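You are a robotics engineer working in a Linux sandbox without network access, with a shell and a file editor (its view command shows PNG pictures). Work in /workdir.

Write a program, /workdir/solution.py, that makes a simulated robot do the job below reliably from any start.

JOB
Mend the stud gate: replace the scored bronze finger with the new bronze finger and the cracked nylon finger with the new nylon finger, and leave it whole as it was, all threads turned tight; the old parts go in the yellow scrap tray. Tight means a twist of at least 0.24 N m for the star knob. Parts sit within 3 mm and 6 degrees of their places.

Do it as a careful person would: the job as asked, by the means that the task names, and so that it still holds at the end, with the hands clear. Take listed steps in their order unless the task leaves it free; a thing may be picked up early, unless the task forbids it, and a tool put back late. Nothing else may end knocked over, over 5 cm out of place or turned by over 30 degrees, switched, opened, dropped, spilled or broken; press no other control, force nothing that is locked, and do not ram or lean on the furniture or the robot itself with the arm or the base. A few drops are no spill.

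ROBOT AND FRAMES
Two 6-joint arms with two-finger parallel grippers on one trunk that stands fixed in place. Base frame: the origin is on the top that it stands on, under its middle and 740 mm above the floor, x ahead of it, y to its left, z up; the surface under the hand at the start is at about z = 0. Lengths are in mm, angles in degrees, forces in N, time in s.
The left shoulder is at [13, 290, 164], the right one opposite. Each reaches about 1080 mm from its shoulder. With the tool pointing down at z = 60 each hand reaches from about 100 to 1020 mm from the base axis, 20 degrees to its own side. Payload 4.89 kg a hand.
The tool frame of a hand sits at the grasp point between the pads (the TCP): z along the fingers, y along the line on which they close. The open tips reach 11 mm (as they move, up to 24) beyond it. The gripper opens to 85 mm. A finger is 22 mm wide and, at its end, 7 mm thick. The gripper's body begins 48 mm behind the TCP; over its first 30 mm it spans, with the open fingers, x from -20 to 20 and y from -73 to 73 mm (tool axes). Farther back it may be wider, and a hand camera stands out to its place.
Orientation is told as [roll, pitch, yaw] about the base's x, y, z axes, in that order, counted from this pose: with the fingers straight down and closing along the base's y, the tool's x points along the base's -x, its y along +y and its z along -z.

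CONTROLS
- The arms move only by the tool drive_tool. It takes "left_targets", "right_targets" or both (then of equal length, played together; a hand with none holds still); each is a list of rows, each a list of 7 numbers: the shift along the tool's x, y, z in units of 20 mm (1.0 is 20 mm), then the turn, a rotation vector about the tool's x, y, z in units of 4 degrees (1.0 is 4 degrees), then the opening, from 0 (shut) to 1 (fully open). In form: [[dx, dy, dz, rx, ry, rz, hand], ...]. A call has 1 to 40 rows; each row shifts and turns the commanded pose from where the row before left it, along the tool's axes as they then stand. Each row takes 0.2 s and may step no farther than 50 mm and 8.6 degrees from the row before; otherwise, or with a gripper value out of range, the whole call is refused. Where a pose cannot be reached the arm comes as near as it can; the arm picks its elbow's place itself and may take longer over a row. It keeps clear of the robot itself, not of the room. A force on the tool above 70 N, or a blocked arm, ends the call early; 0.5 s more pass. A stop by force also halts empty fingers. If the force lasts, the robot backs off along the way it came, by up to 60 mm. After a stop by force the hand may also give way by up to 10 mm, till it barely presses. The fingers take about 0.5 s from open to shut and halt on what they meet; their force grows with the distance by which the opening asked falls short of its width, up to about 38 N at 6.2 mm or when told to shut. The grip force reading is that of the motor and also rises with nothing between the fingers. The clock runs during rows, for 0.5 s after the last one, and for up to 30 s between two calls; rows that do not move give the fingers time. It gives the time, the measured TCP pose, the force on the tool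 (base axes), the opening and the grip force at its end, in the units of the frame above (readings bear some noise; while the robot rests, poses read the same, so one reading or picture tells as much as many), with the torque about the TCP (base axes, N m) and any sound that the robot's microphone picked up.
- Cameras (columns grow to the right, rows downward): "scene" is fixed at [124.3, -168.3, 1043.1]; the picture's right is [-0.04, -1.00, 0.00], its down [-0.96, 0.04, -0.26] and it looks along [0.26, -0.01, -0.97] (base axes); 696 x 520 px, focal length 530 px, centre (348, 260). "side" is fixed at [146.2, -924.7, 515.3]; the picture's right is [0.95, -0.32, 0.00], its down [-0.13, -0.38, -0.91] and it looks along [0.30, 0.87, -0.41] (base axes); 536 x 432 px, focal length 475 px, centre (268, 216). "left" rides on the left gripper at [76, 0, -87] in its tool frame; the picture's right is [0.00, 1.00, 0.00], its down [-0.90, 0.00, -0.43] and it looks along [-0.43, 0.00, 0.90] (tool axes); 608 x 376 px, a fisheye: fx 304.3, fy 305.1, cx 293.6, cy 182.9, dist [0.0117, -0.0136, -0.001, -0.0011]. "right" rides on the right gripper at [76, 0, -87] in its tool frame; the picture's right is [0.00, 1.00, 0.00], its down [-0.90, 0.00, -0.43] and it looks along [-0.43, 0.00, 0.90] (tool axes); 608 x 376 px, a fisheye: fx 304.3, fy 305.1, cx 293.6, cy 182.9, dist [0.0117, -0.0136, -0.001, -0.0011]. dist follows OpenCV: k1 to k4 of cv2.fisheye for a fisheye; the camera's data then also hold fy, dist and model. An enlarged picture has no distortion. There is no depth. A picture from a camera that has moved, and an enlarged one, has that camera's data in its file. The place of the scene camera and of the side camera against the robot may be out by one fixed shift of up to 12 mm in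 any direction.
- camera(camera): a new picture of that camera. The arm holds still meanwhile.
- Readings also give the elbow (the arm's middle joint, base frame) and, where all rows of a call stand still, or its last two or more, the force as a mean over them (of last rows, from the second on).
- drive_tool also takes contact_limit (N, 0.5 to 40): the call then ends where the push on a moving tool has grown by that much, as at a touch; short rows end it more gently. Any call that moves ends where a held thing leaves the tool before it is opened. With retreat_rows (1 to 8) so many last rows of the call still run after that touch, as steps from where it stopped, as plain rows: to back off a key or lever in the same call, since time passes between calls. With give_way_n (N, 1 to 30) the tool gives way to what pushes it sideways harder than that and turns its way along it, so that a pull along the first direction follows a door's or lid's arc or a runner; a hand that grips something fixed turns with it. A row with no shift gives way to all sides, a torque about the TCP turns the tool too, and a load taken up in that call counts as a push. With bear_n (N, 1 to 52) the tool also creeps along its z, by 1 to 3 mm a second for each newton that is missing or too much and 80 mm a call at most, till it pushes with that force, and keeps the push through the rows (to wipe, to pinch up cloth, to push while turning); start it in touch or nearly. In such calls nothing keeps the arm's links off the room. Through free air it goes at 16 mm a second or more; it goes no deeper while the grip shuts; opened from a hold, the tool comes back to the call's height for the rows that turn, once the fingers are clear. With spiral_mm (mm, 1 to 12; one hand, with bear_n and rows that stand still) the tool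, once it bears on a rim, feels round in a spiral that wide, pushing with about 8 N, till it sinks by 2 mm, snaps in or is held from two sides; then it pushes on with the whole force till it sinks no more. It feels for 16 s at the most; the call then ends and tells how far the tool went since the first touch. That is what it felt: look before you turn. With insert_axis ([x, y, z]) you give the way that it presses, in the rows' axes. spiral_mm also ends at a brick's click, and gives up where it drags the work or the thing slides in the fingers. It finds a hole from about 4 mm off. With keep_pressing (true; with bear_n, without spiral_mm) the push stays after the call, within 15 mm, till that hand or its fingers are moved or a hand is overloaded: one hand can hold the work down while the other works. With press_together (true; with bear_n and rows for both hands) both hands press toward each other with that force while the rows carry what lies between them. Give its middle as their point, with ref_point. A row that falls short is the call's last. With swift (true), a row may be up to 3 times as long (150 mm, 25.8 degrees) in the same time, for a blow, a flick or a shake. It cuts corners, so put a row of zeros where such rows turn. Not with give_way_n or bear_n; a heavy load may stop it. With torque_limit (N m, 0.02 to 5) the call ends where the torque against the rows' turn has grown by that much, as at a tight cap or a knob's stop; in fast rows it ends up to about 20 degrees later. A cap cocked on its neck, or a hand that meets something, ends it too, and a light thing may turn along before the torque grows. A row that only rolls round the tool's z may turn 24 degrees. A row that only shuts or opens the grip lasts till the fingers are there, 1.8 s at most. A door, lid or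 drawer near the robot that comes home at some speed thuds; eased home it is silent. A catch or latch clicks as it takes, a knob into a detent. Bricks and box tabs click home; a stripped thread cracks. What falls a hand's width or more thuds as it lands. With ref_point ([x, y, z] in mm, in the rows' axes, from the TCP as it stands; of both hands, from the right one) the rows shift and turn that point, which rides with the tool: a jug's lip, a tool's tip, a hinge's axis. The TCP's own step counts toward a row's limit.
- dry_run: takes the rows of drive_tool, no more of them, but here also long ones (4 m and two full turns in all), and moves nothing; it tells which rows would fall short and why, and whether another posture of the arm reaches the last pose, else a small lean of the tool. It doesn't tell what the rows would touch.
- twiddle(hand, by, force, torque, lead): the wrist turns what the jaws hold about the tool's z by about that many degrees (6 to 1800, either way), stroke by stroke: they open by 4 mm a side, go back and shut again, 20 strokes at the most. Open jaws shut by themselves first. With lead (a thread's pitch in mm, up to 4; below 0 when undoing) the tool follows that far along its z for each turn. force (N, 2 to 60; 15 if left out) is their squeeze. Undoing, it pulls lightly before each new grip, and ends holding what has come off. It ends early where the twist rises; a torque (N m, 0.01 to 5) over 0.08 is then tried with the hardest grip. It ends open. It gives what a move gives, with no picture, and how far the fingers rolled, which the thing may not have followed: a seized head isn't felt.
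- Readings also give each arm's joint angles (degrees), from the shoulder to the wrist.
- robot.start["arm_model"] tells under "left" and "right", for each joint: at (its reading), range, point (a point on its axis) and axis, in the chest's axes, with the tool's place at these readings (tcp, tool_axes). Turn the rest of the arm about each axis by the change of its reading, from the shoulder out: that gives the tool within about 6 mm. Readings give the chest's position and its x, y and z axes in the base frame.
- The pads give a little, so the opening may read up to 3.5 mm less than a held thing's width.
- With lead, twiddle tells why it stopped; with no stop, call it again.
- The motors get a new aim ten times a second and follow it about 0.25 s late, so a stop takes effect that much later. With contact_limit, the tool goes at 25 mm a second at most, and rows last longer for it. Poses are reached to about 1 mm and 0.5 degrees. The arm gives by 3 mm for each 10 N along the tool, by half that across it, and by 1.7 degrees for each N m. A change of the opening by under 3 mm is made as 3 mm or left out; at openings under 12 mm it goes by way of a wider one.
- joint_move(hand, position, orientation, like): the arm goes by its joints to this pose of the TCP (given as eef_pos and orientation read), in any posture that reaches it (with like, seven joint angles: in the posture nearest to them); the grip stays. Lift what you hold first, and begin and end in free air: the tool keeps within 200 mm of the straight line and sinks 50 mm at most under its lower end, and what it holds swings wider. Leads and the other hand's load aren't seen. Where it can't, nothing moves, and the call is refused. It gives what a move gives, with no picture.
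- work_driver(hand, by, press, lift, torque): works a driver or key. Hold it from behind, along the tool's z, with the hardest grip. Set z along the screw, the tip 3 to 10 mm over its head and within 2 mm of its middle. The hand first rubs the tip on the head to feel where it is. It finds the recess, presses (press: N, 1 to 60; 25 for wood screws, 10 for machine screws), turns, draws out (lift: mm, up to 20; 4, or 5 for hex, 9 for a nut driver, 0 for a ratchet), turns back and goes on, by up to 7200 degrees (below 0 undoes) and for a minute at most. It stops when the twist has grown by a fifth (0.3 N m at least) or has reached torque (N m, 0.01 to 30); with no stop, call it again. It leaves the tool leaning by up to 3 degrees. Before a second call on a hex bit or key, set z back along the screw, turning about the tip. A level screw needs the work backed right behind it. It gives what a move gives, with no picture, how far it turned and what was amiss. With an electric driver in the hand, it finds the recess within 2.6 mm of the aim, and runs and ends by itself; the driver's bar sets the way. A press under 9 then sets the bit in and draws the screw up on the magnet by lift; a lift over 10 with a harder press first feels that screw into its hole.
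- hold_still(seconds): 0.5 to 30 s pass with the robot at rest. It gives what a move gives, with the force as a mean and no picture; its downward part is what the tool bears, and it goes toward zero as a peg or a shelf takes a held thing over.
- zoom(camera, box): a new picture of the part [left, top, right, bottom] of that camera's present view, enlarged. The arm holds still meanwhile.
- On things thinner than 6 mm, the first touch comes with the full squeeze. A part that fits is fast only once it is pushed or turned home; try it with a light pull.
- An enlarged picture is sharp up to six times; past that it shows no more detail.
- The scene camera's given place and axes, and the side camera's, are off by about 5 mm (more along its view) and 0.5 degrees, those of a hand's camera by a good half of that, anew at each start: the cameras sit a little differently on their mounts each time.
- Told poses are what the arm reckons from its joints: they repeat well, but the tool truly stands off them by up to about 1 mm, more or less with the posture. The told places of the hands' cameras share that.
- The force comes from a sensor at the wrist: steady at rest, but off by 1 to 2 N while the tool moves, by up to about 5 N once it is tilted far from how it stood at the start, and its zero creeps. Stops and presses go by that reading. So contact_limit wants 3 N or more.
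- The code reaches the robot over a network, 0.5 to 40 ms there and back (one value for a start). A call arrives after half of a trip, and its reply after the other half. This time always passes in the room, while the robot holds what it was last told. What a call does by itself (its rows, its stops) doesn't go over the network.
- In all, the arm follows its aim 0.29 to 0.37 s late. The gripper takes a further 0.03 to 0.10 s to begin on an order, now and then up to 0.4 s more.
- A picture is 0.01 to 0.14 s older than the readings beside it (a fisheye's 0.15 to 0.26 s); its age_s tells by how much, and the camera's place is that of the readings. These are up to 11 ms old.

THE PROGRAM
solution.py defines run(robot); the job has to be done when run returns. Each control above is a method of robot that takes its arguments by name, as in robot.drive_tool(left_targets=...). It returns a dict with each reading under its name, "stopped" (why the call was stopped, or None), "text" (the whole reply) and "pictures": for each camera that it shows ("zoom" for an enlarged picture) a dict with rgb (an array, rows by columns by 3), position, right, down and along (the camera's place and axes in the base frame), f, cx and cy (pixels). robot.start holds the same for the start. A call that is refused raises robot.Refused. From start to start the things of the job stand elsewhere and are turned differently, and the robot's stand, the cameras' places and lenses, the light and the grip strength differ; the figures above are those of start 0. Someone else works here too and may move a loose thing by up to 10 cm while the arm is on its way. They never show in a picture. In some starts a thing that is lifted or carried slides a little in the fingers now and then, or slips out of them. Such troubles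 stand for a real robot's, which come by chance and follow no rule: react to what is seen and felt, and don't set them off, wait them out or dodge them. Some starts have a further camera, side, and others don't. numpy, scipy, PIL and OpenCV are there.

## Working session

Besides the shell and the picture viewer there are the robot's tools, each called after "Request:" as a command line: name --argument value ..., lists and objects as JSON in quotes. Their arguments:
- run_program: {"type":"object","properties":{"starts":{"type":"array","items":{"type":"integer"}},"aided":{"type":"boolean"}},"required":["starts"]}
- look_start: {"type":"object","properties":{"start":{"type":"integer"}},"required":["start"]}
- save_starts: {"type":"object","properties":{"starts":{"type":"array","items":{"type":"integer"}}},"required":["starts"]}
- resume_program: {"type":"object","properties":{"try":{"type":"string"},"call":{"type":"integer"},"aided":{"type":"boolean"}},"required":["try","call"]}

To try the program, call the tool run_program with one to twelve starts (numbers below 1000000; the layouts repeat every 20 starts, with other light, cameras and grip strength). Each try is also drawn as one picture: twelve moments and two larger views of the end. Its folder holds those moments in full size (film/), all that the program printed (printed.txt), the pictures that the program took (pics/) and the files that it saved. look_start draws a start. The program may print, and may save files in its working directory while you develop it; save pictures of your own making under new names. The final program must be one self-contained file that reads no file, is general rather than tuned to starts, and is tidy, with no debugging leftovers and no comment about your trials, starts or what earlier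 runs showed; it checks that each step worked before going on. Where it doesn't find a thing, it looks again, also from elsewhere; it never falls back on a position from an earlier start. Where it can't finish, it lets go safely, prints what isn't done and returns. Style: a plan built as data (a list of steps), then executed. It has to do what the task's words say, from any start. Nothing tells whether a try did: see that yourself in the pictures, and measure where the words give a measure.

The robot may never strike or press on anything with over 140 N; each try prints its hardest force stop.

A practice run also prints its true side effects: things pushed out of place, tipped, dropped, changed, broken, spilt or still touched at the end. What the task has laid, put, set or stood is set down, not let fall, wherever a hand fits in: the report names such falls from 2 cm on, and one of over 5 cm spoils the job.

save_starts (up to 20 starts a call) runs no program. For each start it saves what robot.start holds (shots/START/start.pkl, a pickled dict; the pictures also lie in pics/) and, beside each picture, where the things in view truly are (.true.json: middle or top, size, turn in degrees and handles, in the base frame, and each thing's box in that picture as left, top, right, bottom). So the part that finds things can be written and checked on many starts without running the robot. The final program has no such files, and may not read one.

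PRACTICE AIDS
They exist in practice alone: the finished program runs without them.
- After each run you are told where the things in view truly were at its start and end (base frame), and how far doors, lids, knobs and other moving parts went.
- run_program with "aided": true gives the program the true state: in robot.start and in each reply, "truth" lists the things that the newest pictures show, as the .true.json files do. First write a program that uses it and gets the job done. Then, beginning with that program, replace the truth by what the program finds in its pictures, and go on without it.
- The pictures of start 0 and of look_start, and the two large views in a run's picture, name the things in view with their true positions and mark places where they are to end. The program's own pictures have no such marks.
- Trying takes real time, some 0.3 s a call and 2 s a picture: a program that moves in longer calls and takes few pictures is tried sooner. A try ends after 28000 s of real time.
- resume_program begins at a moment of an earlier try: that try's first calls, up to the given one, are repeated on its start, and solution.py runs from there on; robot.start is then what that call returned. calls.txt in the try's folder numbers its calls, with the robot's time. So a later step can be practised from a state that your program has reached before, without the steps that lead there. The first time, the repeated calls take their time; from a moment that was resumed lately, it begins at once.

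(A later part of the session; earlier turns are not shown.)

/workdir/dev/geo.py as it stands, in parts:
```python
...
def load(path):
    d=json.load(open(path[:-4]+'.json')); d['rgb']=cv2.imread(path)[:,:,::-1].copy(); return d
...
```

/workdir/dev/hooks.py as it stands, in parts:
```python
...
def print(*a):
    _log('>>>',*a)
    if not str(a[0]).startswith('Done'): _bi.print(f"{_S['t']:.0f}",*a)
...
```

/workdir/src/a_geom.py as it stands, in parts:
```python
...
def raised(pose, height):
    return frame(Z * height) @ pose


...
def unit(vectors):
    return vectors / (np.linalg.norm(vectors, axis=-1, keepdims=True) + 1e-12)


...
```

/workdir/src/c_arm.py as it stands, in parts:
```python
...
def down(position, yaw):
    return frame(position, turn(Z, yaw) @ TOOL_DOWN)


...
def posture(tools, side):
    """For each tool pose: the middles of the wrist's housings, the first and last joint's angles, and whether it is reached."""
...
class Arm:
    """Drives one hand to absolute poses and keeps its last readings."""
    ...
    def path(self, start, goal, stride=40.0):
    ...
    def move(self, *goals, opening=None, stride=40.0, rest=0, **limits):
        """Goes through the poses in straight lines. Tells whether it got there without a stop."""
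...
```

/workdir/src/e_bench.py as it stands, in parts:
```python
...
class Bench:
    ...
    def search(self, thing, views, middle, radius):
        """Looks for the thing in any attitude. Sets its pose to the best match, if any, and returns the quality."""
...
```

```bash
cd /workdir && cat src/f_plan.py src/g_job.py
```

```text
# ---------------------------------------------------------------- choosing grips, places and heights

PLAY = 14.0
MAX_LEAN = 62.0
REGRIP_COST = 25.0


class Planner:
    def __init__(self, bench, arm):
        self.bench, self.arm = bench, arm

    def gaps(self, tools, openings, without):
        """For each tool pose: the hand's gaps to the known things and to the clutter, and whether it is reached."""
        housings, _, _, reached = posture(tools, self.arm.side)
        outline = np.vstack([hand_outline(round(opening)) for opening in openings])
        points = np.hstack([carry_all(tools, outline), (housings[:, :, None] + 65 * BALL).reshape(len(tools), -1, 3)])
        return np.minimum(self.bench.gap(points, without, 12.0), points[..., 2]).min(1), self.bench.clutter_gap(points).min(1), reached

    def clear(self, tools, held):
        hard, soft, _ = self.gaps(tools, [self.arm.asked_opening], held)
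        if held is not None:
            points = carry_all(tools, carry(held.local, held.kind.bulk))
            hard = np.minimum(hard, np.minimum(self.bench.gap(points, held, 14.0), points[..., 2]).min(1) - 7)
            soft = np.minimum(soft, self.bench.clutter_gap(points).min(1) - 7)
        return (hard > 6) & (soft > 0)

    def headroom(self, tools, held):
        """By how much each tool pose has to be raised for the hand and its load to be clear of everything."""
        heights, blocked = np.zeros(len(tools)), np.arange(len(tools))
        while len(blocked):
            lifted = tools[blocked]
            lifted[:, 2, 3] += heights[blocked]
            blocked = blocked[~self.clear(lifted, held)]
            heights[blocked] += 4 + heights[blocked] // 10
        return heights

    def lookout(self, point, yaw, height, held):
        """The nearest clear and reachable pose from which the hand's camera looks down on a point."""
        inward = unit((BASE_AXIS[self.arm.side] - point) * [1, 1, 0])
        options = sorted(itertools.product(range(0, 330, 20), range(0, 200, 40), (0, 30, -30, 90, -90)),
                         key=lambda option: option[0] + 1.5 * option[1] + abs(option[2]))
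        tools = np.array([down(point + (height + up) * Z + back * inward, yaw + spin) for up, back, spin in options])
        usable = self.clear(tools, held) & posture(tools, self.arm.side)[3]
        if not usable.any():
            raise Setback("there is no place to look from")
        return tools[usable.argmax()]

    def grip_costs(self, thing, pose, grips, wanted):
        """What it costs to hold the thing at a pose with each of the wanted grips (inf: impossible)."""
        tools, widths = pose @ np.array([grip[0] for grip in grips]), np.array([grip[1] for grip in grips])
        lean = np.degrees(np.arccos(np.clip(-tools[:, 2, 2], -1, 1)))
        wanted, costs = wanted & (lean < MAX_LEAN) & posture(tools, self.arm.side)[3], np.full(len(grips), np.inf)
        for width in np.unique(widths[wanted]):
            some = np.flatnonzero(wanted & (widths == width))
            hard, soft, _ = self.gaps(tools[some], [width, width + PLAY], thing)
            cost = (lean[some] / 20) ** 2 + 0.1 * np.maximum(5 - hard, 0) + 0.08 * np.maximum(15 - soft, 0)
            costs[some] = np.where((hard > 0.3) & (soft > -25), cost, np.inf)
        return costs

    def free_spots(self, thing, near, wish, count):
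        """Spots on the open mat, close to a point and with about the wished room round the thing, each with its cost."""
        spots = self.bench.cells[::3, ::3].reshape(-1, 3) + 5 * Z
        room = np.minimum(self.bench.clutter_gap(spots), self.bench.gap(spots, thing, 200.0)) - thing.shape.radius
        stretch = np.linalg.norm(spots - BASE_AXIS[self.arm.side], axis=1)
        costs = np.linalg.norm((spots - near)[:, :2], axis=1) / 100 + 0.06 * np.maximum(wish - room, 0)
        costs[(room < 15) | (stretch < 330) | (stretch > 780)] = np.inf
        chosen = []
        while len(chosen) < count and np.isfinite(costs.min()):
            chosen.append((spots[costs.argmin()] * [1, 1, 0], costs.min()))
            costs[np.linalg.norm(spots - chosen[-1][0], axis=1) < 90] = np.inf
        return chosen

    def mat_poses(self, thing, near, rests, wish=45.0, count=3):
        """Ways to lay the thing on the open mat, each with its cost; turning it costs a little."""
        poses = [(flat(*spot, yaw) @ rest, cost) for spot, cost in self.free_spots(thing, near, wish, count)
                 for rest in rests for yaw in range(0, 360, 30)]
        return [(pose, cost + difference(pose, thing.pose)[1] / 300) for pose, cost in poses]

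    def route(self, thing, goals, regrip=False):
        """The grip to use next and where to put the thing with it: a goal, or a stop on the mat for a new grip."""
        grips = list(thing.kind.grips)
        if thing.bearer is self.arm:
            grips.append((inverse(thing.local), thing.width, 0.0))
            start = np.r_[np.full(len(grips) - 1, np.inf), 0.0]
        else:
            start = self.grip_costs(thing, thing.pose, grips, np.ones(len(grips), bool))
        own = np.array([grip[2] for grip in grips])
        table = lambda places, wanted: np.array([cost + self.grip_costs(thing, pose, grips, wanted) for pose, cost in places])
        if not np.isfinite(start).any() or not goals:
            raise Setback(f"there is no way to move the {thing.name}")
        for margin in () if regrip else (2, 1e3):
            totals = table(goals, start + own < (start + own).min() + margin) + start + own
            if np.isfinite(totals.min()):
                goal, grip = np.unravel_index(totals.argmin(), totals.shape)
                return grips[grip], goals[goal][0]
        stops = self.mat_poses(thing, thing.pose[:3, 3], thing.kind.rests, wish=90.0, count=2)
        tried = (np.arange(len(grips)) < len(thing.kind.grips)) & (own < 1.7)
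        to_go, at_stops = table(goals, tried).min(0) + own, table(stops, tried | np.isfinite(start))
        for _ in range(4 if stops else 0):
            through = at_stops + own + REGRIP_COST + (at_stops + np.where(tried, to_go, np.inf)).min(1, keepdims=True)
            to_go = np.minimum(to_go, through.min(0))
        if not stops or not np.isfinite((through + start).min()):
            raise Setback(f"there is no way to turn the {thing.name}")
        stop, grip = np.unravel_index((through + start).argmin(), through.shape)
        return grips[grip], stops[stop][0]


# ---------------------------------------------------------------- the job

WIDE, CLOSE = 376, 290
MATCH = 0.6
ATTEMPTS = 9
PITCH, TIGHTENING_TORQUE = 1.25, 0.4
IN_JAWS = np.array([0.5, 0.05, 0.5, 0.08, 0.7, 0.08])


class Job:
    def __init__(self, robot):
        self.arm, self.idle_arm = Arm(robot, "left"), Arm(robot, "right")
        self.hand_camera, self.scene_camera = Camera(robot, "left", self.arm), Camera(robot, "scene")
        self.gate, self.tray = Thing("stud gate", GATE_KIND, "blue", "steel"), Thing("scrap tray", TRAY_KIND, "yellow")
        self.cover, self.knob = Thing("gate cover", COVER_KIND, "blue"), Thing("star knob", KNOB_KIND, "black")
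        self.old = [Thing("scored bronze finger", FINGER_KIND, "brown"), Thing("cracked nylon finger", FINGER_KIND, "khaki")]
        self.new = [Thing("new bronze finger", FINGER_KIND, "gold"), Thing("new nylon finger", FINGER_KIND, "white")]
        for part, seat in zip([self.cover, self.knob, *self.old], [COVER_SEAT, KNOB_SEAT, *FINGER_SEATS]):
            part.seat = seat
            part.ride(self.gate, seat)
        self.bench = Bench([self.gate, self.tray, self.cover, self.knob, *self.old, *self.new])
        self.planner = Planner(self.bench, self.arm)

    @property
    def held(self):
        return next((thing for thing in self.bench.things if thing.bearer is self.arm), None)

    # -- moving

    def move(self, *goals, **how):
        """Moves the hand and tells whether it got there. Notices when its load is gone."""
        there, held = self.arm.move(*goals, **how), self.held
        if held is not None and ("left the tool" in (self.arm.stopped or "") or self.arm.opening < held.width - 7):
            held.ride(None)
            held.unsure = True
            self.arm.move(opening=held.width + PLAY, rest=5)
            self.arm.move(raised(self.arm.aim, 40), contact_limit=10)
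            raise Setback(f"the {held.name} slipped out of the hand")
        return there

    def travel(self, goal, opening=None):
        """Rises clear of everything and goes to a pose, keeping low over whatever is in the way."""
        if opening is not None and abs(opening - self.arm.asked_opening) > 1:
            self.rise()
            self.arm.asked_opening = opening
        tools = np.array([self.arm.aim] + self.arm.path(self.arm.aim, goal, 22.0))
        heights = ndimage.maximum_filter1d(self.planner.headroom(tools, self.held), 3)
        if heights[0] > 0 and not self.move(raised(tools[0], heights[0]), contact_limit=20):
            raise Setback("the hand met something as it rose")
        if not self.move(*map(raised, tools[1:], heights[1:]), *[goal][:int(heights[-1] > 0)], rest=2):
            raise Setback("the hand did not get to its place")

    def rise(self):
        height = self.planner.headroom(self.arm.aim[None], self.held)[0]
        if height > 0:
            self.move(raised(self.arm.aim, height + 10), contact_limit=20)

    def stand_aside(self):
        self.travel(down([450, 330, 400], 0))

    # -- looking

    def look(self, point, yaw, height, width):
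        self.travel(self.planner.lookout(point, yaw, height, self.held), None if self.held else FULL_OPENING)
        return self.hand_camera.shoot(width)

    def look_round(self, point, height, width, count):
        """Views of a point from several sides, starting with the side that the hand is on."""
        yaws = sorted((60, -30, -120, -195), key=lambda yaw: abs(yaw - self.arm.unwound(self.arm.aim)[3]))[:count]
        yaws = sorted(yaws, reverse=yaws[0] > np.mean(yaws))
        return [self.look(point, yaw, height, width) for yaw in yaws]

    def lies_flat(self, thing):
        return any(angle_between(thing.pose[2, :3], rest[2, :3]) < 0.5 and abs(thing.pose[2, 3] - rest[2, 3]) < 0.3
                   for rest in thing.kind.rests)

    def confirm(self, thing):
        """Checks from close by that a thing is where it is believed to be, and corrects its pose."""
        believed, level = thing.pose, self.lies_flat(thing)
        height, width = (90, CLOSE) if thing.shape.radius < 60 else (150, WIDE)
        views = self.look_round(believed[:3, 3], height, width, 1 if level else 2)
        if self.bench.refine(thing, views, LEVEL if level else FREE, 6.0) < MATCH:
            thing.pose = believed
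            return False
        self.settle(thing)
        for view in views:
            self.bench.chart(view)
        return True

    def settle(self, thing):
        """Notes what bears a thing that has just been seen."""
        thing.ride(None)
        thing.unsure = False
        if thing in (self.gate, self.tray):
            return
        on_gate = inverse(self.gate.pose) @ thing.pose
        if thing is self.knob:
            if np.hypot(*on_gate[:2, 3]) < 3.5 and on_gate[2, 3] > 66 and angle_between(on_gate[:3, 2], Z) < 14:
                thing.ride(self.gate, flat(0, 0, on_gate[2, 3], heading(on_gate[:3, 0])))
        elif thing.seat is not None and any(
                np.less(difference(on_gate @ twin, thing.seat), (2.2, 3.5)).all() for twin in thing.kind.symmetries):
            thing.ride(self.gate, thing.seat)
        elif self.tray.pose is not None:
            in_tray = carry(inverse(self.tray.pose) @ thing.pose, thing.shape.points)
            if (abs(in_tray[:, :2]) < [85, 65]).all() and in_tray[:, 2].mean() < 30:
                thing.ride(self.tray)

    def likely_places(self, thing):
        """Where to search, in turn: where the thing last was, what the scene camera suggests, then all the open mat."""
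        if thing.pose is not None:
            yield thing.pose[:3, 3] * [1, 1, 0]
        if thing.pose is not None or self.overview is None:
            self.stand_aside()
            self.overview = self.scene_camera.shoot()
        poses = self.bench.candidates(thing, [self.overview], np.array([350.0, -50, 0]), 450, thing.pose is not None)
        tried = []
        sweep = [np.array([x, y, 0.0]) for y in (0, 170, -170, 340, -340) for x in (380, 200)]
        for place in [pose[:3, 3] * [1, 1, 0] for pose, _ in poses[:4]] + sweep:
            if all(np.linalg.norm(place - other) > 70 for other in tried):
                tried.append(place)
                yield place

    def locate(self, thing):
        if thing.pose is not None and not thing.unsure and self.confirm(thing):
            return
        thing.ride(None)
        believed = thing.pose
        for place in self.likely_places(thing):
            try:
                views = self.look_round(place, 160, WIDE, 3)
                if self.bench.search(thing, views, place, 190) > MATCH - 0.1 and self.confirm(thing):
                    return
            except Setback:
                if self.held is None and self.arm.stopped:
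                    self.rise()
            thing.pose = believed
        raise Stuck(f"the {thing.name} is nowhere to be seen")

    # -- handling

    def reach_for(self, thing, grip, width):
        """Brings the open jaws round a thing and checks that it is between them."""
        tool, believed = thing.pose @ grip, thing.pose
        above = tool @ frame(-55 * Z)
        self.travel(above, width + PLAY)
        there = self.move(tool, contact_limit=8, rest=2)
        if there:
            quality = self.bench.refine(thing, [self.hand_camera.shoot(CLOSE)], LEVEL, 3.0)
            there = quality > MATCH - 0.2 and difference(believed, thing.pose)[0] < 3
        if not there or thing.bearer is self.gate:
            thing.pose = believed
        if not there:
            self.move(above)
            thing.unsure = True
            raise Setback(f"the {thing.name} is not where the hand went for it")

    def pick(self, thing, grip, width):
        self.reach_for(thing, grip, width)
        if thing is self.knob and thing.bearer is self.gate:
            self.turn_off_thread()
        else:
            self.arm.grip(0)
        if abs(self.arm.opening - width) > 3.5:
            self.let_go(width)
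            thing.unsure = True
            raise Setback(f"the jaws did not close on the {thing.name}")
        offset = inverse(self.arm.pose) @ thing.pose @ grip
        thing.ride(self.arm, frame(offset[:3, 3] * [1, 0, 1]) @ inverse(grip))
        thing.width = width

    def let_go(self, width):
        self.arm.grip(width + PLAY)
        self.arm.move(self.arm.aim @ frame(-55 * Z))

    def put(self, thing, goal, bearer):
        """Carries the held thing over its goal, checks hold and goal in a picture, and lowers it till it is borne."""
        tool = lambda: goal @ inverse(thing.local)
        height = self.planner.headroom(tool()[None], thing)[0]
        self.travel(raised(tool(), height))
        view = self.hand_camera.shoot(WIDE if bearer is self.tray else CLOSE + 40)
        self.check_hold(thing, view)
        if bearer is not None:
            goal = self.check_bearer(bearer, view) @ goal
        if np.isinf(self.planner.grip_costs(thing, goal, [(inverse(thing.local), thing.width)], np.ones(1, bool))[0]):
            raise Setback(f"the {thing.name} has slid too far in the jaws")
        self.move(raised(tool(), height - 4), rest=1)
        self.move(raised(tool(), -2.5), contact_limit=7, rest=1)
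        if thing.pose[2, 3] - goal[2, 3] > 4.5:
            self.move(raised(self.arm.aim, height))
            thing.misses += 1
            raise Setback(f"the {thing.name} met something above its place")
        thing.ride(None, goal)
        thing.misses = 0
        if thing is self.knob and bearer is self.gate:
            self.arm.twiddle(by=360, force=20, torque=TIGHTENING_TORQUE, lead=PITCH)
        self.let_go(thing.width)

    def check_hold(self, thing, view):
        self.bench.refine(thing, [view], IN_JAWS, 8.0, pivot=self.arm.pose)

    def check_bearer(self, bearer, view):
        """Fits the gate or the tray anew from where the hand stands. Returns how it has shifted."""
        believed = bearer.pose
        if bearer is self.gate:
            fit(bearer, [view], self.bench.known(), [0.7, 0.7, 0, 0, 0, 0.3], 2.5)
        elif self.bench.refine(bearer, [view]) < MATCH - 0.1:
            bearer.pose = believed
            self.locate(bearer)
            raise Setback(f"the {bearer.name} is not where it was")
        return bearer.pose @ inverse(believed)

    def bring(self, thing, bearer, goals, arrived):
        """Moves a thing till it is seen to have arrived, taking it up again after any mishap."""
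        for _ in range(ATTEMPTS):
            try:
                if self.held is None:
                    self.locate(thing)
                    if arrived():
                        return
                    (grip, width, _), _ = self.planner.route(thing, goals())
                    self.pick(thing, grip, width)
                places = goals()
                _, place = self.planner.route(thing, places, regrip=thing.misses > 1)
                self.put(thing, place, bearer if any(place is pose for pose, _ in places) else None)
            except Setback as setback:
                print(f"Trying again: {setback}.")
        raise Stuck(f"the {thing.name} could not be brought to its place")

    def turn_off_thread(self):
        start = self.arm.pose[2, 3]
        while self.arm.pose[2, 3] < start + 14:
            before = self.arm.pose[2, 3]
            if "come off" in self.arm.twiddle(by=-1080, force=20, torque=1.0, lead=-PITCH):
                self.arm.asked_opening = 0.0
                self.knob.pose = raised(self.knob.pose, KNOB_ON_STUD[2, 3] - self.knob.local[2, 3])
                return
            if self.arm.pose[2, 3] < before + 0.3:
                break
        self.arm.asked_opening = self.arm.opening

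    # -- the steps

    def survey(self):
        """Clears the view, finds the gate, calibrates the hand's camera on it, and finds the tray and the new fingers."""
        self.idle_arm.move(raised(self.idle_arm.pose, 430 - self.idle_arm.pose[2, 3]), down([430, -680, 430], 0))
        self.arm.move(raised(self.arm.pose, 400 - self.arm.pose[2, 3]))
        self.stand_aside()
        self.overview = self.scene_camera.shoot()
        self.bench.chart(self.overview)
        self.locate(self.gate)
        middle = self.gate.pose[:3, 3] + 40 * Z
        views = [self.look(middle + shift * unit(turn(Z, yaw) @ Y), yaw, height, CLOSE + 40)
                 for yaw, shift, height in ((-180, 30, 110), (-90, -30, 140), (0, 30, 80), (80, -30, 110))]
        if fit(self.gate, views, self.bench.known(), [8, 8, 0.2, 0, 0, 3], 8.0, mount_slack=[2.5, 2.5, 3.5, 0.4, 0.4, 0.4]) < MATCH:
            raise Stuck("the gate does not look as it should")
        matches = []
        for seats in (FINGER_SEATS, FINGER_SEATS[::-1]):
            for finger, seat in zip(self.old, seats):
                finger.local = seat
            matches.append((sum(self.bench.colour_match(finger, views) for finger in self.old), seats))
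        for old, new, seat in zip(self.old, self.new, max(matches, key=lambda match: match[0])[1]):
            old.local = old.seat = new.seat = seat
        for view in views:
            self.bench.chart(view)
        for thing in (self.tray, *self.new):
            self.locate(thing)

    def set_aside(self, part):
        def arrived():
            bulk = carry(part.pose, part.kind.bulk)
            room = min(self.bench.gap(bulk, part).min(), self.bench.clutter_gap(bulk).min())
            return self.lies_flat(part) and part.pose[2, 2] > 0.9 and room > 10

        self.bring(part, None, lambda: self.planner.mat_poses(part, self.gate.pose[:3, 3], part.kind.rests[:1]), arrived)

    def scrap(self, finger):
        def goals():
            spots = [(0, y, yaw) for y in (-30, 0, 30) for yaw in (0, 180)] + [(x, 0, yaw) for x in (-45, 45) for yaw in (90, -90)]
            poses = [self.tray.pose @ flat(x, y, 4, yaw) @ rest for x, y, yaw in spots for rest in finger.kind.rests[:4]]
            rooms = [self.bench.gap(carry(raised(pose, 12), finger.kind.bulk), finger).min() for pose in poses]
            return [(pose, difference(pose, finger.pose)[0] / 100 + difference(pose, finger.pose)[1] / 300 + 0.3 * max(12 - room, 0))
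                    for pose, room in zip(poses, rooms) if room > 6]

        self.bring(finger, self.tray, goals, lambda: finger.bearer is self.tray)

    def install(self, part):
        self.bring(part, self.gate, lambda: [(self.gate.pose @ part.seat, 0.0)], lambda: part.bearer is self.gate)

    def screw_on(self, knob):
        goals = lambda: [(self.gate.pose @ KNOB_ON_STUD @ flat(0, 0, 0, yaw), abs(yaw) / 300) for yaw in range(-180, 180, 30)]
        for _ in range(ATTEMPTS):
            self.bring(knob, self.gate, goals, lambda: knob.bearer is self.gate)
            if knob.tight and knob.local[2, 3] < KNOB_SEAT[2, 3] + 2:
                return
            try:
                self.reach_for(knob, inverse(knob.pose) @ down(knob.pose[:3, 3] + 15 * Z, heading(self.gate.pose[:3, 0])), 38)
                for _ in range(4):
                    knob.tight = "rose to the torque" in self.arm.twiddle(by=1080, force=20, torque=TIGHTENING_TORQUE, lead=PITCH)
                    if knob.tight or self.arm.pose[2, 3] < self.gate.pose[2, 3] + 84:
                        break
                self.let_go(38)
                knob.local = KNOB_SEAT
            except Setback as setback:
                print(f"Trying again: {setback}.")
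        raise Stuck("the star knob could not be turned tight")


def run(robot):
    job = Job(robot)
    plan = [
        ("find the gate, the tray and the new fingers", job.survey),
        ("unscrew the star knob and set it aside", job.set_aside, job.knob),
        ("lift off the cover and set it aside", job.set_aside, job.cover),
        ("put the scored bronze finger in the scrap tray", job.scrap, job.old[0]),
        ("fit the new bronze finger", job.install, job.new[0]),
        ("put the cracked nylon finger in the scrap tray", job.scrap, job.old[1]),
        ("fit the new nylon finger", job.install, job.new[1]),
        ("put the cover back", job.install, job.cover),
        ("screw the star knob on tight", job.screw_on, job.knob),
        ("take the hand clear", job.stand_aside),
    ]
    for number, (what, step, *things) in enumerate(plan):
        try:
            step(*things)
        except (Stuck, Setback, robot.Refused) as trouble:
            print(f"Stopped: {trouble}. Not done:", "; ".join(entry[0] for entry in plan[number:]))
            return
        print("Done:", what)
```

```bash
cd /workdir && cat dev/hooks.py dev/build.sh; sed -n 92,97p runs/011_start20/calls.txt | cut -c1-600
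```

```text
# ======== development hooks (not part of the final program)
import time as _time, pickle as _pickle, traceback as _tb, builtins as _bi
_LOG=open('log.txt','w'); _S=dict(t=0,truth={},n=0,depth=0,job=None,pics=0)
def _log(*a): _bi.print(f"{_S['t']:6.1f} #{_S['n']}",'  '*_S['depth'],*a,file=_LOG,flush=True)
def print(*a):
    _log('>>>',*a)
    if not str(a[0]).startswith('Done'): _bi.print(f"{_S['t']:.0f}",*a)
def _f(v): return '['+' '.join(f'{x:.1f}' for x in np.ravel(v))+']'
class _Robot:
    def __init__(s,r): s.r=r; s.start=r.start; s.Refused=r.Refused; s.note(r.start)
    def note(s,rep):
        _S['t']=rep.get('time_s',_S['t'])
        for t in rep.get('truth') or []: _S['truth'][t['name']]=t
    def __getattr__(s,name):
        def call(**kw):
            rep=getattr(s.r,name)(**kw); _S['n']+=1; s.note(rep)
            if name=='twiddle' or rep.get('stopped'): _log(name,{k:v for k,v in kw.items() if 'targets' not in k},'->',(rep.get('stopped') or '')[:70],rep.get('left_eef_pos'),'op',rep.get('left_opening'),'F',rep.get('left_ft_force'),'T',rep.get('left_torque'))
            return rep
        return call
def _pose(th):
    if th.pose is None: return 'None'
    p=th.pose; s=f'{_f(p[:3,3])} yaw {heading(p[:3,0]):.1f} up {_f(p[2,:3]*57.3)}'
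    t=_S['truth'].get(th.name)
    if t and 'centre' in t: s+=f" TRUE d{_f(p[:3,3]-t['centre'])} yaw {t['yaw']+90:.0f} tilt {t['tilt']}"
    return s
def _draw(views,th,tag):
    ims=[]
    for v in views[:4]:
        im=np.ascontiguousarray((255*(v.rgb[:,:,::-1]/255)**.7).astype(np.uint8)); K=_S['job'].bench.known()
        for m in K:
            for u in v.project(v.edges(m,K)[0]): cv2.circle(im,(int((u[0]-.5)*4),int((u[1]-.5)*4)),3,(0,0,255) if m is th else (0,255,255),-1,cv2.LINE_AA,2)
        ims.append(cv2.resize(im,(608,608)))
    cv2.imwrite(f"ov{_S['n']:03d}_{tag}.jpg",np.hstack(ims),[1,85])
def _wrap(cls,name,after=None,enter=False):
    f=getattr(cls,name)
    def g(self,*a,**k):
        nm=[x.name for x in a if isinstance(x,Thing)]
        if enter: _log(name,*nm); _S['depth']+=1
        t0=_time.process_time()
        try: r=f(self,*a,**k)
        finally: _S['depth']-=enter
        if after: after(self,r,_time.process_time()-t0,*a,**k)
        return r
    setattr(cls,name,g)
def _after_refine(b,r,dt,th,views,*a,**k):
    if not _S.get('searching'):
        _log(f'refine {th.name} x{len(views)} q={r:.2f} col={b.colour_match(th,views):.2f}',_pose(th),f'{dt:.1f}s'); _draw(views,th,'refine')
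_search=Bench.search
def _search2(b,th,views,middle,radius):
    _pickle.dump(dict(views=[{k:(np.uint8(x+.5) if k=='rgb' else np.float16(x) if k=='tones' else x) for k,x in v.__dict__.items() if k!='jaws'}|{'jaws':[j[1] for j in v.jaws]} for v in views],things={t.name:(t.pose,getattr(t.bearer,'name',None)) for t in b.things},name=th.name,middle=middle,radius=radius,truth=_S['truth'].get(th.name)),open(f"search{_S['n']:03d}.pkl",'wb')) if th.pose is not None else None
    _S['searching']=True; t0=_time.process_time(); r=_search(b,th,views,middle,radius); _S['searching']=False
    _log(f'search {th.name} at {_f(middle)} q={r:.2f}',_pose(th),f'{_time.process_time()-t0:.1f}s'); _draw(views,th,'search'); return r
Bench.search=_search2
_wrap(Bench,'refine',_after_refine)
_wrap(Planner,'route',lambda p,r,dt,th,*a,**k:_log(f'route grip {_f(r[0][0][:3,3])} way {_f(r[0][0][:3,2])} w{r[0][1]} lean {angle_between(-Z,(th.pose@r[0][0])[:3,2]):.0f}/{angle_between(-Z,(r[1]@r[0][0])[:3,2]):.0f} -> {_f(r[1][:3,3])} yaw {heading(r[1][:3,0]):.0f} up {_f(r[1][2,:3])} {dt:.1f}s'))
for _n in ('locate','pick','put'): _wrap(Job,_n,enter=True)
_ch=Job.check_hold
def _ch2(j,th,view):
    b=th.local; r=_ch(j,th,view); d=th.local@inverse(b)
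    _log('hold change',_f(th.local[:3,3]-b[:3,3]),'axis tilt',_f(np.cross(b[:3,2],th.local[:3,2])*57.3),'rot',_f(Rotation.from_matrix(d[:3,:3]).as_rotvec(degrees=True))); return r
Job.check_hold=_ch2
_wrap(Job,'check_bearer',lambda j,r,dt,b,v:_log('bearer',_pose(b)))
_wrap(Job,'let_go',lambda j,r,dt,w:None)
_lg=Job.let_go
def _lg2(j,*a): _log('let go at',_f(j.arm.pose[:3,3]),'F',_f(j.arm.force),'op',j.arm.opening); return _lg(j,*a)
Job.let_go=_lg2
_wrap(Job,'survey',lambda j,r,dt:_log('gate',_pose(j.gate),'mount',_f(j.hand_camera.mount),'bronze slot',j.old[0].seat[1,3]))
_init=Job.__init__
def _init2(j,robot): _init(j,robot); _S['job']=j
Job.__init__=_init2
_run=run
def run(robot):
    try: _run(_Robot(robot))
    except Exception: _log(_tb.format_exc()); raise
    _log('cpu',_time.process_time())
#!/bin/bash
cd /workdir; cat src/*.py "$@" > solution.py; (cd /tmp && PYTHONDONTWRITEBYTECODE=1 python3 -c "
import time;t=time.time()
exec(compile(open('/workdir/solution.py').read(),'solution.py','exec'));print('built',len(open('/workdir/solution.py').readlines()),'lines, load',round(time.time()-t,1),'s',[len(k.grips) for k in (FINGER_KIND,COVER_KIND,KNOB_KIND)],len(hand_outline(30)))")
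92 346.6 s zoom
93 348.1 s drive_tool
94 350.5 s drive_tool
95 353.1 s drive_tool
96 354.0 s drive_tool
97 354.9 s drive_tool
```

```bash
cd /workdir && cat > dev/probe1.py <<'EOF'

def run(robot):
    a=Arm(robot,'left'); b=Arm(robot,'right')
    print(robot.start['text'])
    for x,y,z,yaw in [(140,-215,45,0),(140,-215,100,0),(140,-215,45,90),(140,-215,45,-90),(140,-215,45,180),(170,-215,45,0),(200,-215,45,0),(140,-150,45,0),(200,-280,45,0),(250,-380,45,0),(330,-400,45,0),(330,-400,45,-90),(280,-335,25,0),(280,-335,25,-90),(280,-335,25,90),(280,-335,25,-180),(250,-365,25,0),(345,-415,25,0),(345,-415,25,-90)]:
        g=down([x,y,z],yaw); a.aim=a.pose
        rows=a.rows(a.path(a.aim,g))[:40]
        r=robot.dry_run(left_targets=rows)
        print((x,y,z,yaw),len(rows),posture(g[None],'left')[1:],r['text'][:300])
EOF
dev/build.sh dev/probe1.py
```

```text
built 1155 lines, load 1.3 s [2196, 704, 1536] 127
```

Request:
resume_program --try "runs/011_start20" --call 95

```text
start 20: the program ran to its end; ended at 353 s after 19 calls; force stops 0; side effects: gate cover is still touched; picture: runs/012_start20/film.png
truly, at the start (base frame, mm): new bronze finger middle [286.0, 42.0, 10.0], turned -103.0 degrees; new nylon finger middle [421.0, 129.0, 10.0], turned 147.0 degrees; gate cover middle [330.0, -80.0, 48.0], turned -90.0 degrees; star knob middle [330.0, -80.0, 72.0], turned -90.0 degrees; scored bronze finger middle [320.0, -54.0, 40.0], turned -90.0 degrees; cracked nylon finger middle [320.0, -106.0, 40.0], turned -90.0 degrees; gate scrap top [345.0, -285.0, 4.0], turned -90.0 degrees; stud gate leaflet middle [639.0, -188.0, 133.0], turned -82.0 degrees; tape measure middle [470.0, 343.0, 33.0], turned -85.0 degrees; yellow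 scrap tray middle [345.0, -285.0, 15.0], turned -90.0 degrees; orange valve middle [385.0, -485.0, 24.0], turned -89.0 degrees; red valve middle [385.0, -543.0, 24.0], turned -87.0 degrees; white valve middle [263.0, -485.0, 24.0], turned -95.0 degrees
truly, at the end (base frame, mm): new bronze finger middle [286.0, 42.0, 10.0], turned -103.0 degrees; new nylon finger middle [421.0, 129.0, 10.0], turned 147.0 degrees; gate cover middle [164.0, -198.0, 30.0], turned -90.0 degrees; star knob middle [169.0, -82.0, 13.0], turned -156.0 degrees; scored bronze finger middle [320.0, -54.0, 40.0], turned -90.0 degrees; cracked nylon finger middle [320.0, -106.0, 40.0], turned -90.0 degrees; gate scrap top [345.0, -285.0, 4.0], turned -90.0 degrees; yellow scrap tray middle [345.0, -285.0, 15.0], turned -90.0 degrees; white valve middle [263.0, -485.0, 24.0], turned -95.0 degrees; green valve middle [263.0, -543.0, 24.0], turned -93.0 degrees; orange valve middle [385.0, -485.0, 24.0], turned -89.0 degrees; torch middle [130.0, 183.0, 22.0], turned -100.0 degrees; valve island leaflet middle [584.0, -830.0, 133.0], turned -90.0 degrees; red valve middle [385.0, -543.0, 24.0], turned -87.0 degrees; blue valve middle [263.0, -601.0, 24.0], turned -91.0 degrees; yellow valve middle [385.0, -601.0, 24.0], turned -85.0 degrees
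es with the tool turned by [-11.0, 11.0, 0.0] degrees about the base axes)
(330, -400, 45, -90) 7 (array([62.84554412]), array([-27.15445588]), array([ True])) left hand would fall short: row 1, 2, 3, 4, 5, 6, 7 (row 1: the arm would meet the other arm; short by 37.0 mm and 0.0 degrees; another posture of the arm reaches the last pose)
(280, -335, 25, 0) 12 (array([63.94347985]), array([63.94347985]), array([ True])) left hand would fall short: row 1, 2, 3, 4, 5, 6, 7, 8, 9, 10, 11, 12 (row 1: the arm would meet the other arm; short by 14.0 mm and 7.0 degrees; no clear posture reaches the last pose from here)
(280, -335, 25, -90) 5 (array([63.94347985]), array([-26.05652015]), array([ True])) left hand would fall short: row 1, 2, 3, 4, 5 (row 1: the arm would meet the other arm; short by 36.0 mm and 0.0 degrees; no clear posture reaches the last pose from here; it does with the tool turned by [0.0, 30.0, 0.0] degrees about the base axes)
(280, -335, 25, 90) 23 (array([63.94347985]), array([153.94347985]), array([ True])) left hand would fall short: row 1, 2, 3, 4, 5, 6, 7, 8, 9, 10, 11, 12, 13, 14, 15, 16, 17 (row 1: the arm would meet the other arm; short by 7.0 mm and 7.0 degrees; no clear posture reaches the last pose from here; it does with the tool turned by [-21.0, 21.0, 0.0] degrees about the base axes)
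(280, -335, 25, -180) 12 (array([63.94347985]), array([-116.05652015]), array([ True])) left hand would fall short: row 1, 2, 3, 4, 5, 6, 7 (row 1: the arm would meet the other arm; short by 14.0 mm and 7.0 degrees; no clear posture reaches the last pose from here; it does with the tool turned by [0.0, 15.0, 0.0] degrees about the base axes)
(250, -365, 25, 0) 12 (array([66.84378969]), array([66.84378969]), array([ True])) left hand would fall short: row 1, 2, 3, 4, 5, 6, 7, 8, 9, 10, 11, 12 (row 1: the arm would meet the other arm; short by 16.0 mm and 8.0 degrees; no clear posture reaches the last pose from here)
(345, -415, 25, 0) 12 (array([62.41867079]), array([62.41867079]), array([ True])) left hand would fall short: row 1, 2, 3, 4, 5, 6, 7, 8, 9, 10, 11, 12 (row 1: the arm would meet the other arm; short by 24.0 mm and 8.0 degrees; another posture of the arm reaches the last pose)
(345, -415, 25, -90) 8 (array([62.41867079]), array([-27.58132921]), array([ True])) left hand would fall short: row 1, 2, 3, 4, 5, 6, 7, 8 (row 1: the arm would meet the other arm; short by 35.0 mm and 0.0 degrees; another posture of the arm reaches the last pose)
```

View /workdir/runs/011_start20/ov011_search.jpg

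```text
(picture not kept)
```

```bash
cd /workdir && cut -c1-330 runs/012_start20/printed.txt | head -40; cat runs/012_start20/log.txt 2>/dev/null | head
```

```text
time_s: 353.1
left_eef_pos: [164.6, -197.1, 43.8]
left_orientation: [0.1, 0.0, -90.0]
left_ft_force: [-0.2, 0.2, -0.3]
left_torque: [-0.01, -0.03, 0.01]
left_opening: 51.5
left_finger_force: 36.0
left_joint angles: [68.0, 29.4, 0.0, 100.0, 129.4, 90.1, -22.0]
left_elbow: [130.8, 224.0, 533.9]
left hand out of reach, approached as far as the arm can: row 10 (row 10: the arm would meet the other arm; short by 9.0 mm and 0.0 degrees)
right_eef_pos: [430.1, -679.9, 430.2]
right_orientation: [0.0, 0.0, 0.0]
right_ft_force: [-0.1, 0.1, 1.0]
right_torque: [-0.02, -0.02, -0.03]
right_opening: 85.1
right_finger_force: 0.1
right_joint angles: [-52.3, -6.8, 0.0, 84.1, 77.3, 90.0, -52.3]
right_elbow: [35.0, -375.9, 585.9]
left joints allow a turn about the tool's z of: [0.0, 0.0]
chest position: [0.0, -0.2, 164.0]
chest axes: [[1.0, 0.0, 0.0], [0.0, 1.0, 0.0], [0.0, 0.0, 1.0]]
(140, -215, 45, 0) 12 (array([70.73411071]), array([70.73411071]), array([ True])) left hand would fall short: row 2, 3, 4, 5, 6, 7, 8, 9, 10, 11, 12 (row 2: the arm would meet the other arm; short by 3.0 mm and 8.0 degrees; no clear posture reaches the last pose from here; it does with the tool turned by [-30.0, 0.0, 0.0] degre
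(140, -215, 100, 0) 12 (array([70.73411071]), array([70.73411071]), array([ True])) left hand would fall short: row 1, 2, 3, 4, 5, 6, 7, 8, 9, 10, 11, 12 (row 1: the arm would meet the other arm; short by 3.0 mm and 4.0 degrees; no clear posture reaches the last pose from here; it does with the tool turned by [-30.0, 0.0, 0.0] d
(140, -215, 45, 90) 23 (array([70.73411071]), array([160.73411071]), array([ True])) left hand would fall short: row 2, 3, 4, 5, 6, 7, 8, 9, 10, 11, 12, 13, 14, 15, 16, 17, 18, 19, 20, 21, 22, 23 (row 2: the arm would meet the other arm; short by 1.0 mm and 8.0 degrees; no clear posture reaches the last pose from here; it does w
(140, -215, 45, -90) 1 (array([70.73411071]), array([-19.26588929]), array([ True])) left hand would fall short: row 1 (row 1: the arm would meet the other arm; short by 29.0 mm and 0.0 degrees; no clear posture reaches the last pose from here; it does with the tool turned by [-11.0, -11.0, 0.0] degrees about the base axes)
(140, -215, 45, 180) 12 (array([70.73411071]), array([-109.26588929]), array([ True])) left hand would fall short: row 1, 2, 3, 4, 5, 6, 7, 8, 9, 10, 11, 12 (row 1: the arm would meet the other arm; short by 2.0 mm and 5.0 degrees; no clear posture reaches the last pose from here; it does with the tool turned by [0.0, -30.0, 0.0
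(170, -215, 45, 0) 12 (array([68.17138277]), array([68.17138277]), array([ True])) left hand would fall short: row 2, 3, 4, 5, 6, 7, 8, 9, 10, 11, 12 (row 2: the arm would meet the other arm; short by 2.0 mm and 8.0 degrees; no clear posture reaches the last pose from here; it does with the tool turned by [-30.0, 0.0, 0.0] degre
(200, -215, 45, 0) 12 (array([65.67435236]), array([65.67435236]), array([ True])) left hand would fall short: row 1, 2, 3, 4, 5, 6, 7, 8, 9, 10, 11, 12 (row 1: the arm would meet the other arm; short by 1.0 mm and 3.0 degrees; no clear posture reaches the last pose from here; it does with the tool turned by [-30.0, 0.0, 0.0] de
(140, -150, 45, 0) 12 (array([68.54834684]), array([68.54834684]), array([ True])) every row is in reach
(200, -280, 45, 0) 12 (array([67.8708275]), array([67.8708275]), array([ True])) left hand would fall short: row 1, 2, 3, 4, 5, 6, 7, 8, 9, 10, 11, 12 (row 1: the arm would meet the other arm; short by 7.0 mm and 7.0 degrees; no clear posture reaches the last pose from here)
(250, -380, 45, 0) 12 (array([67.2606353]), array([67.2606353]), array([ True])) left hand would fall short: row 1, 2, 3, 4, 5, 6, 7, 8, 9, 10, 11, 12 (row 1: the arm would meet the other arm; short by 17.0 mm and 8.0 degrees; no clear posture reaches the last pose from here)
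(330, -400, 45, 0) 12 (array([62.84554412]), array([62.84554412]), array([ True])) left hand would fall short: row 1, 2, 3, 4, 5, 6, 7, 8, 9, 10, 11, 12 (row 1: the arm would meet the other arm; short by 22.0 mm and 8.0 degrees; no clear posture reaches the last pose from here; it does with the tool turned by [-11.0, 11.0, 0.0] 
(330, -400, 45, -90) 7 (array([62.84554412]), array([-27.15445588]), array([ True])) left hand would fall short: row 1, 2, 3, 4, 5, 6, 7 (row 1: the arm would meet the other arm; short by 37.0 mm and 0.0 degrees; another posture of the arm reaches the last pose)
(280, -335, 25, 0) 12 (array([63.94347985]), array([63.94347985]), array([ True])) left hand would fall short: row 1, 2, 3, 4, 5, 6, 7, 8, 9, 10, 11, 12 (row 1: the arm would meet the other arm; short by 14.0 mm and 7.0 degrees; no clear posture reaches the last pose from here)
(280, -335, 25, -90) 5 (array([63.94347985]), array([-26.05652015]), array([ True])) left hand would fall short: row 1, 2, 3, 4, 5 (row 1: the arm would meet the other arm; short by 36.0 mm and 0.0 degrees; no clear posture reaches the last pose from here; it does with the tool turned by [0.0, 30.0, 0.0] degrees about the base a
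(280, -335, 25, 90) 23 (array([63.94347985]), array([153.94347985]), array([ True])) left hand would fall short: row 1, 2, 3, 4, 5, 6, 7, 8, 9, 10, 11, 12, 13, 14, 15, 16, 17 (row 1: the arm would meet the other arm; short by 7.0 mm and 7.0 degrees; no clear posture reaches the last pose from here; it does with the tool turned b
(280, -335, 25, -180) 12 (array([63.94347985]), array([-116.05652015]), array([ True])) left hand would fall short: row 1, 2, 3, 4, 5, 6, 7 (row 1: the arm would meet the other arm; short by 14.0 mm and 7.0 degrees; no clear posture reaches the last pose from here; it does with the tool turned by [0.0, 15.0, 0.0] degrees about t
(250, -365, 25, 0) 12 (array([66.84378969]), array([66.84378969]), array([ True])) left hand would fall short: row 1, 2, 3, 4, 5, 6, 7, 8, 9, 10, 11, 12 (row 1: the arm would meet the other arm; short by 16.0 mm and 8.0 degrees; no clear posture reaches the last pose from here)
(345, -415, 25, 0) 12 (array([62.41867079]), array([62.41867079]), array([ True])) left hand would fall short: row 1, 2, 3, 4, 5, 6, 7, 8, 9, 10, 11, 12 (row 1: the arm would meet the other arm; short by 24.0 mm and 8.0 degrees; another posture of the arm reaches the last pose)
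(345, -415, 25, -90) 8 (array([62.41867079]), array([-27.58132921]), array([ True])) left hand would fall short: row 1, 2, 3, 4, 5, 6, 7, 8 (row 1: the arm would meet the other arm; short by 35.0 mm and 0.0 degrees; another posture of the arm reaches the last pose)
```

View /workdir/runs/012_start20/film.png

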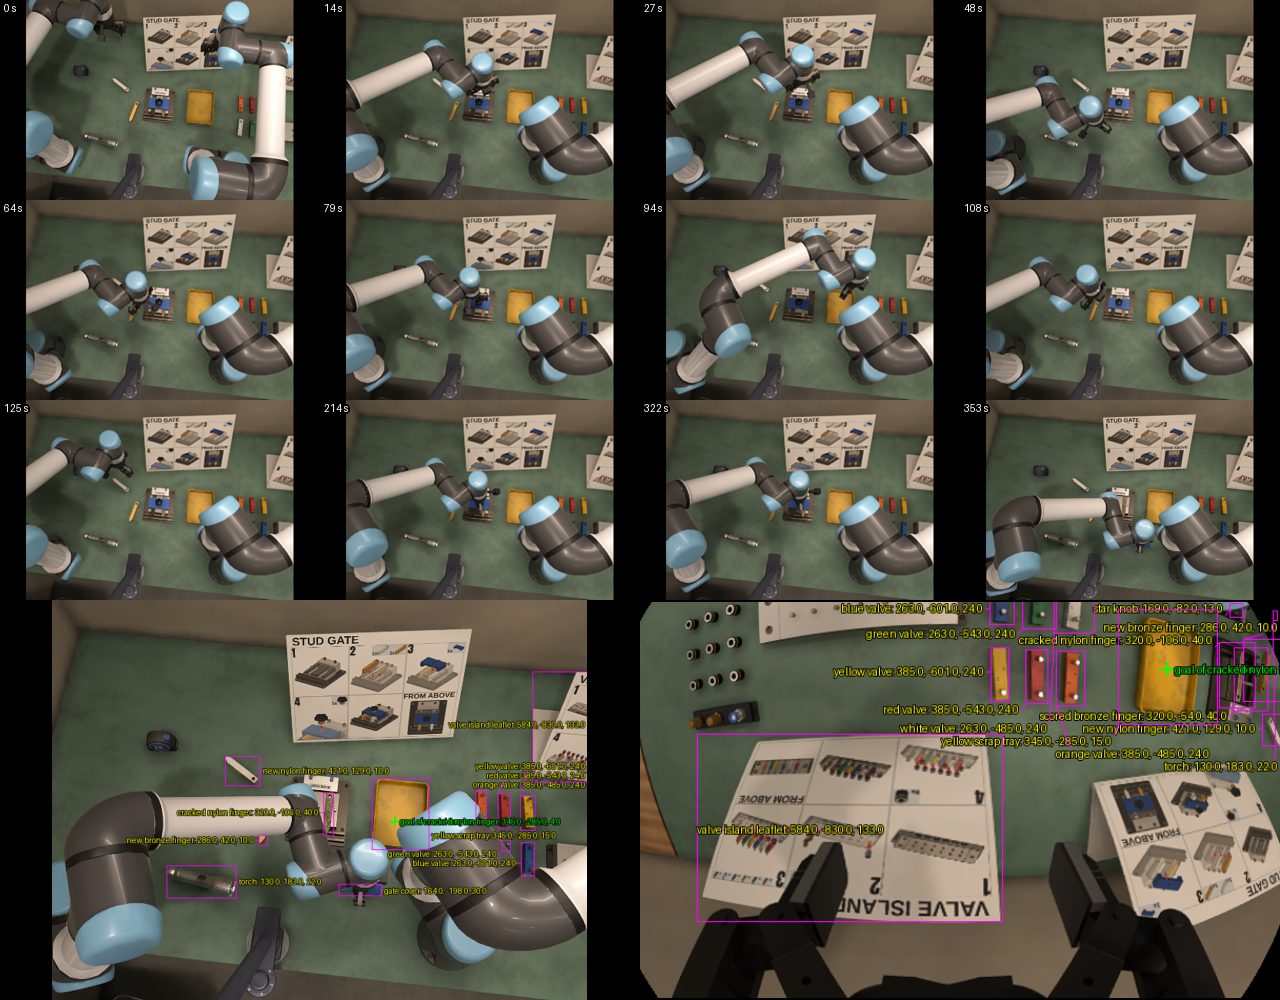

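```bash
cd /workdir && cat > dev/probe2.py <<'EOF'

import re,pickle
def run(robot):
    a=Arm(robot,'left'); b=Arm(robot,'right'); a.asked_opening=40
    a.move(raised(a.pose,100),down([400,200,300],0))
    out=[]
    for park in [(450,-420,600),(420,-290,620),(430,-680,430)]:
        ok=b.move(raised(b.aim,max(0,500-b.aim[2,3])),down(park,0)); rep=robot.camera(camera='scene')
        print('park',park,ok,rep['right_joint angles'],rep['right_elbow'])
        for z in (30,200):
            for yaw in (0,-90,-180,80):
                line=[]
                for tgt in [(60,-420),(140,-480),(220,-500),(300,-520),(380,-520),(0,-300)]:
                    s=np.array([330,20,z]); d=unit(np.r_[tgt,z]-s)
                    poses=[down([400,200,300],yaw/2),down(s,yaw)]+[down(s+d*15*k,yaw) for k in range(1,39)]
                    t=robot.dry_run(left_targets=a.rows(poses))['text']
                    m=re.search(r'\(row (\d+): ([^;]*)',t)
                    p=poses[int(m.group(1))-2] if m else poses[-1]
                    line.append(f"({p[0,3]:.0f},{p[1,3]:.0f}){'' if not m else 'A' if 'other arm' in m.group(2) else '?'}")
                    out.append((park,rep['right_joint angles'],rep['right_elbow'],p,poses[int(m.group(1))-1] if m else None,m and m.group(2)))
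                print(z,yaw,*line)
    pickle.dump(out,open('reach.pkl','wb'))
EOF
dev/build.sh dev/probe2.py
```

```text
built 1168 lines, load 1.8 s [2196, 704, 1536] 127
```

Request:
run_program --starts '[20]' --aided true

```text
start 20: the program crashed; ended at 4 s after 3 calls; force stops 0; side effects: none; picture: runs/013_start20/film.png
truly, at the start (base frame, mm): new bronze finger middle [286.0, 42.0, 10.0], turned -103.0 degrees; new nylon finger middle [421.0, 129.0, 10.0], turned 147.0 degrees; gate cover middle [330.0, -80.0, 48.0], turned -90.0 degrees; star knob middle [330.0, -80.0, 72.0], turned -90.0 degrees; scored bronze finger middle [320.0, -54.0, 40.0], turned -90.0 degrees; cracked nylon finger middle [320.0, -106.0, 40.0], turned -90.0 degrees; gate scrap top [345.0, -285.0, 4.0], turned -90.0 degrees; stud gate leaflet middle [639.0, -188.0, 133.0], turned -82.0 degrees; tape measure middle [470.0, 343.0, 33.0], turned -85.0 degrees; yellow scrap tray middle [345.0, -285.0, 15.0], turned -90.0 degrees; orange valve middle [385.0, -485.0, 24.0], turned -89.0 degrees; red valve middle [385.0, -543.0, 24.0], turned -87.0 degrees; white valve middle [263.0, -485.0, 24.0], turned -95.0 degrees
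truly, at the end (base frame, mm): new bronze finger middle [286.0, 42.0, 10.0], turned -103.0 degrees; new nylon finger middle [421.0, 129.0, 10.0], turned 147.0 degrees; gate cover middle [330.0, -80.0, 48.0], turned -90.0 degrees; star knob middle [330.0, -80.0, 72.0], turned -90.0 degrees; scored bronze finger middle [320.0, -54.0, 40.0], turned -90.0 degrees; cracked nylon finger middle [320.0, -106.0, 40.0], turned -90.0 degrees; gate scrap top [345.0, -285.0, 4.0], turned -90.0 degrees; tape measure middle [470.0, 343.0, 33.0], turned -85.0 degrees; torch middle [130.0, 183.0, 22.0], turned -100.0 degrees
Traceback (most recent call last):
  File "solution.py", line 1155, in run
    print('park',park,ok,rep['right_joint angles'],rep['right_elbow'])
                         ~~~^^^^^^^^^^^^^^^^^^^^^^
KeyError: 'right_joint angles'
```

```bash
cd /workdir && python3 -c "
import pickle;d=pickle.load(open('shots/0/start.pkl','rb'));print([k for k in d])" && sed -i "s/rep\['right_joint angles'\]/[v for k,v in rep.items() if k.startswith('right_joint')]/g; s/rep\['right_elbow'\]/rep.get('right_elbow')/g" dev/probe2.py && dev/build.sh dev/probe2.py
```

```text
['stopped', 'text', 'time_s', 'left_eef_pos', 'left_orientation', 'left_ft_force', 'left_torque', 'left_opening', 'left_finger_force', 'left_joint angles', 'left_elbow', 'right_eef_pos', 'right_orientation', 'right_ft_force', 'right_torque', 'right_opening', 'right_finger_force', 'right_joint angles', 'right_elbow', 'chest position', 'chest axes', 'pictures', 'arm_model']
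built 1168 lines, load 1.4 s [2196, 704, 1536] 127
```

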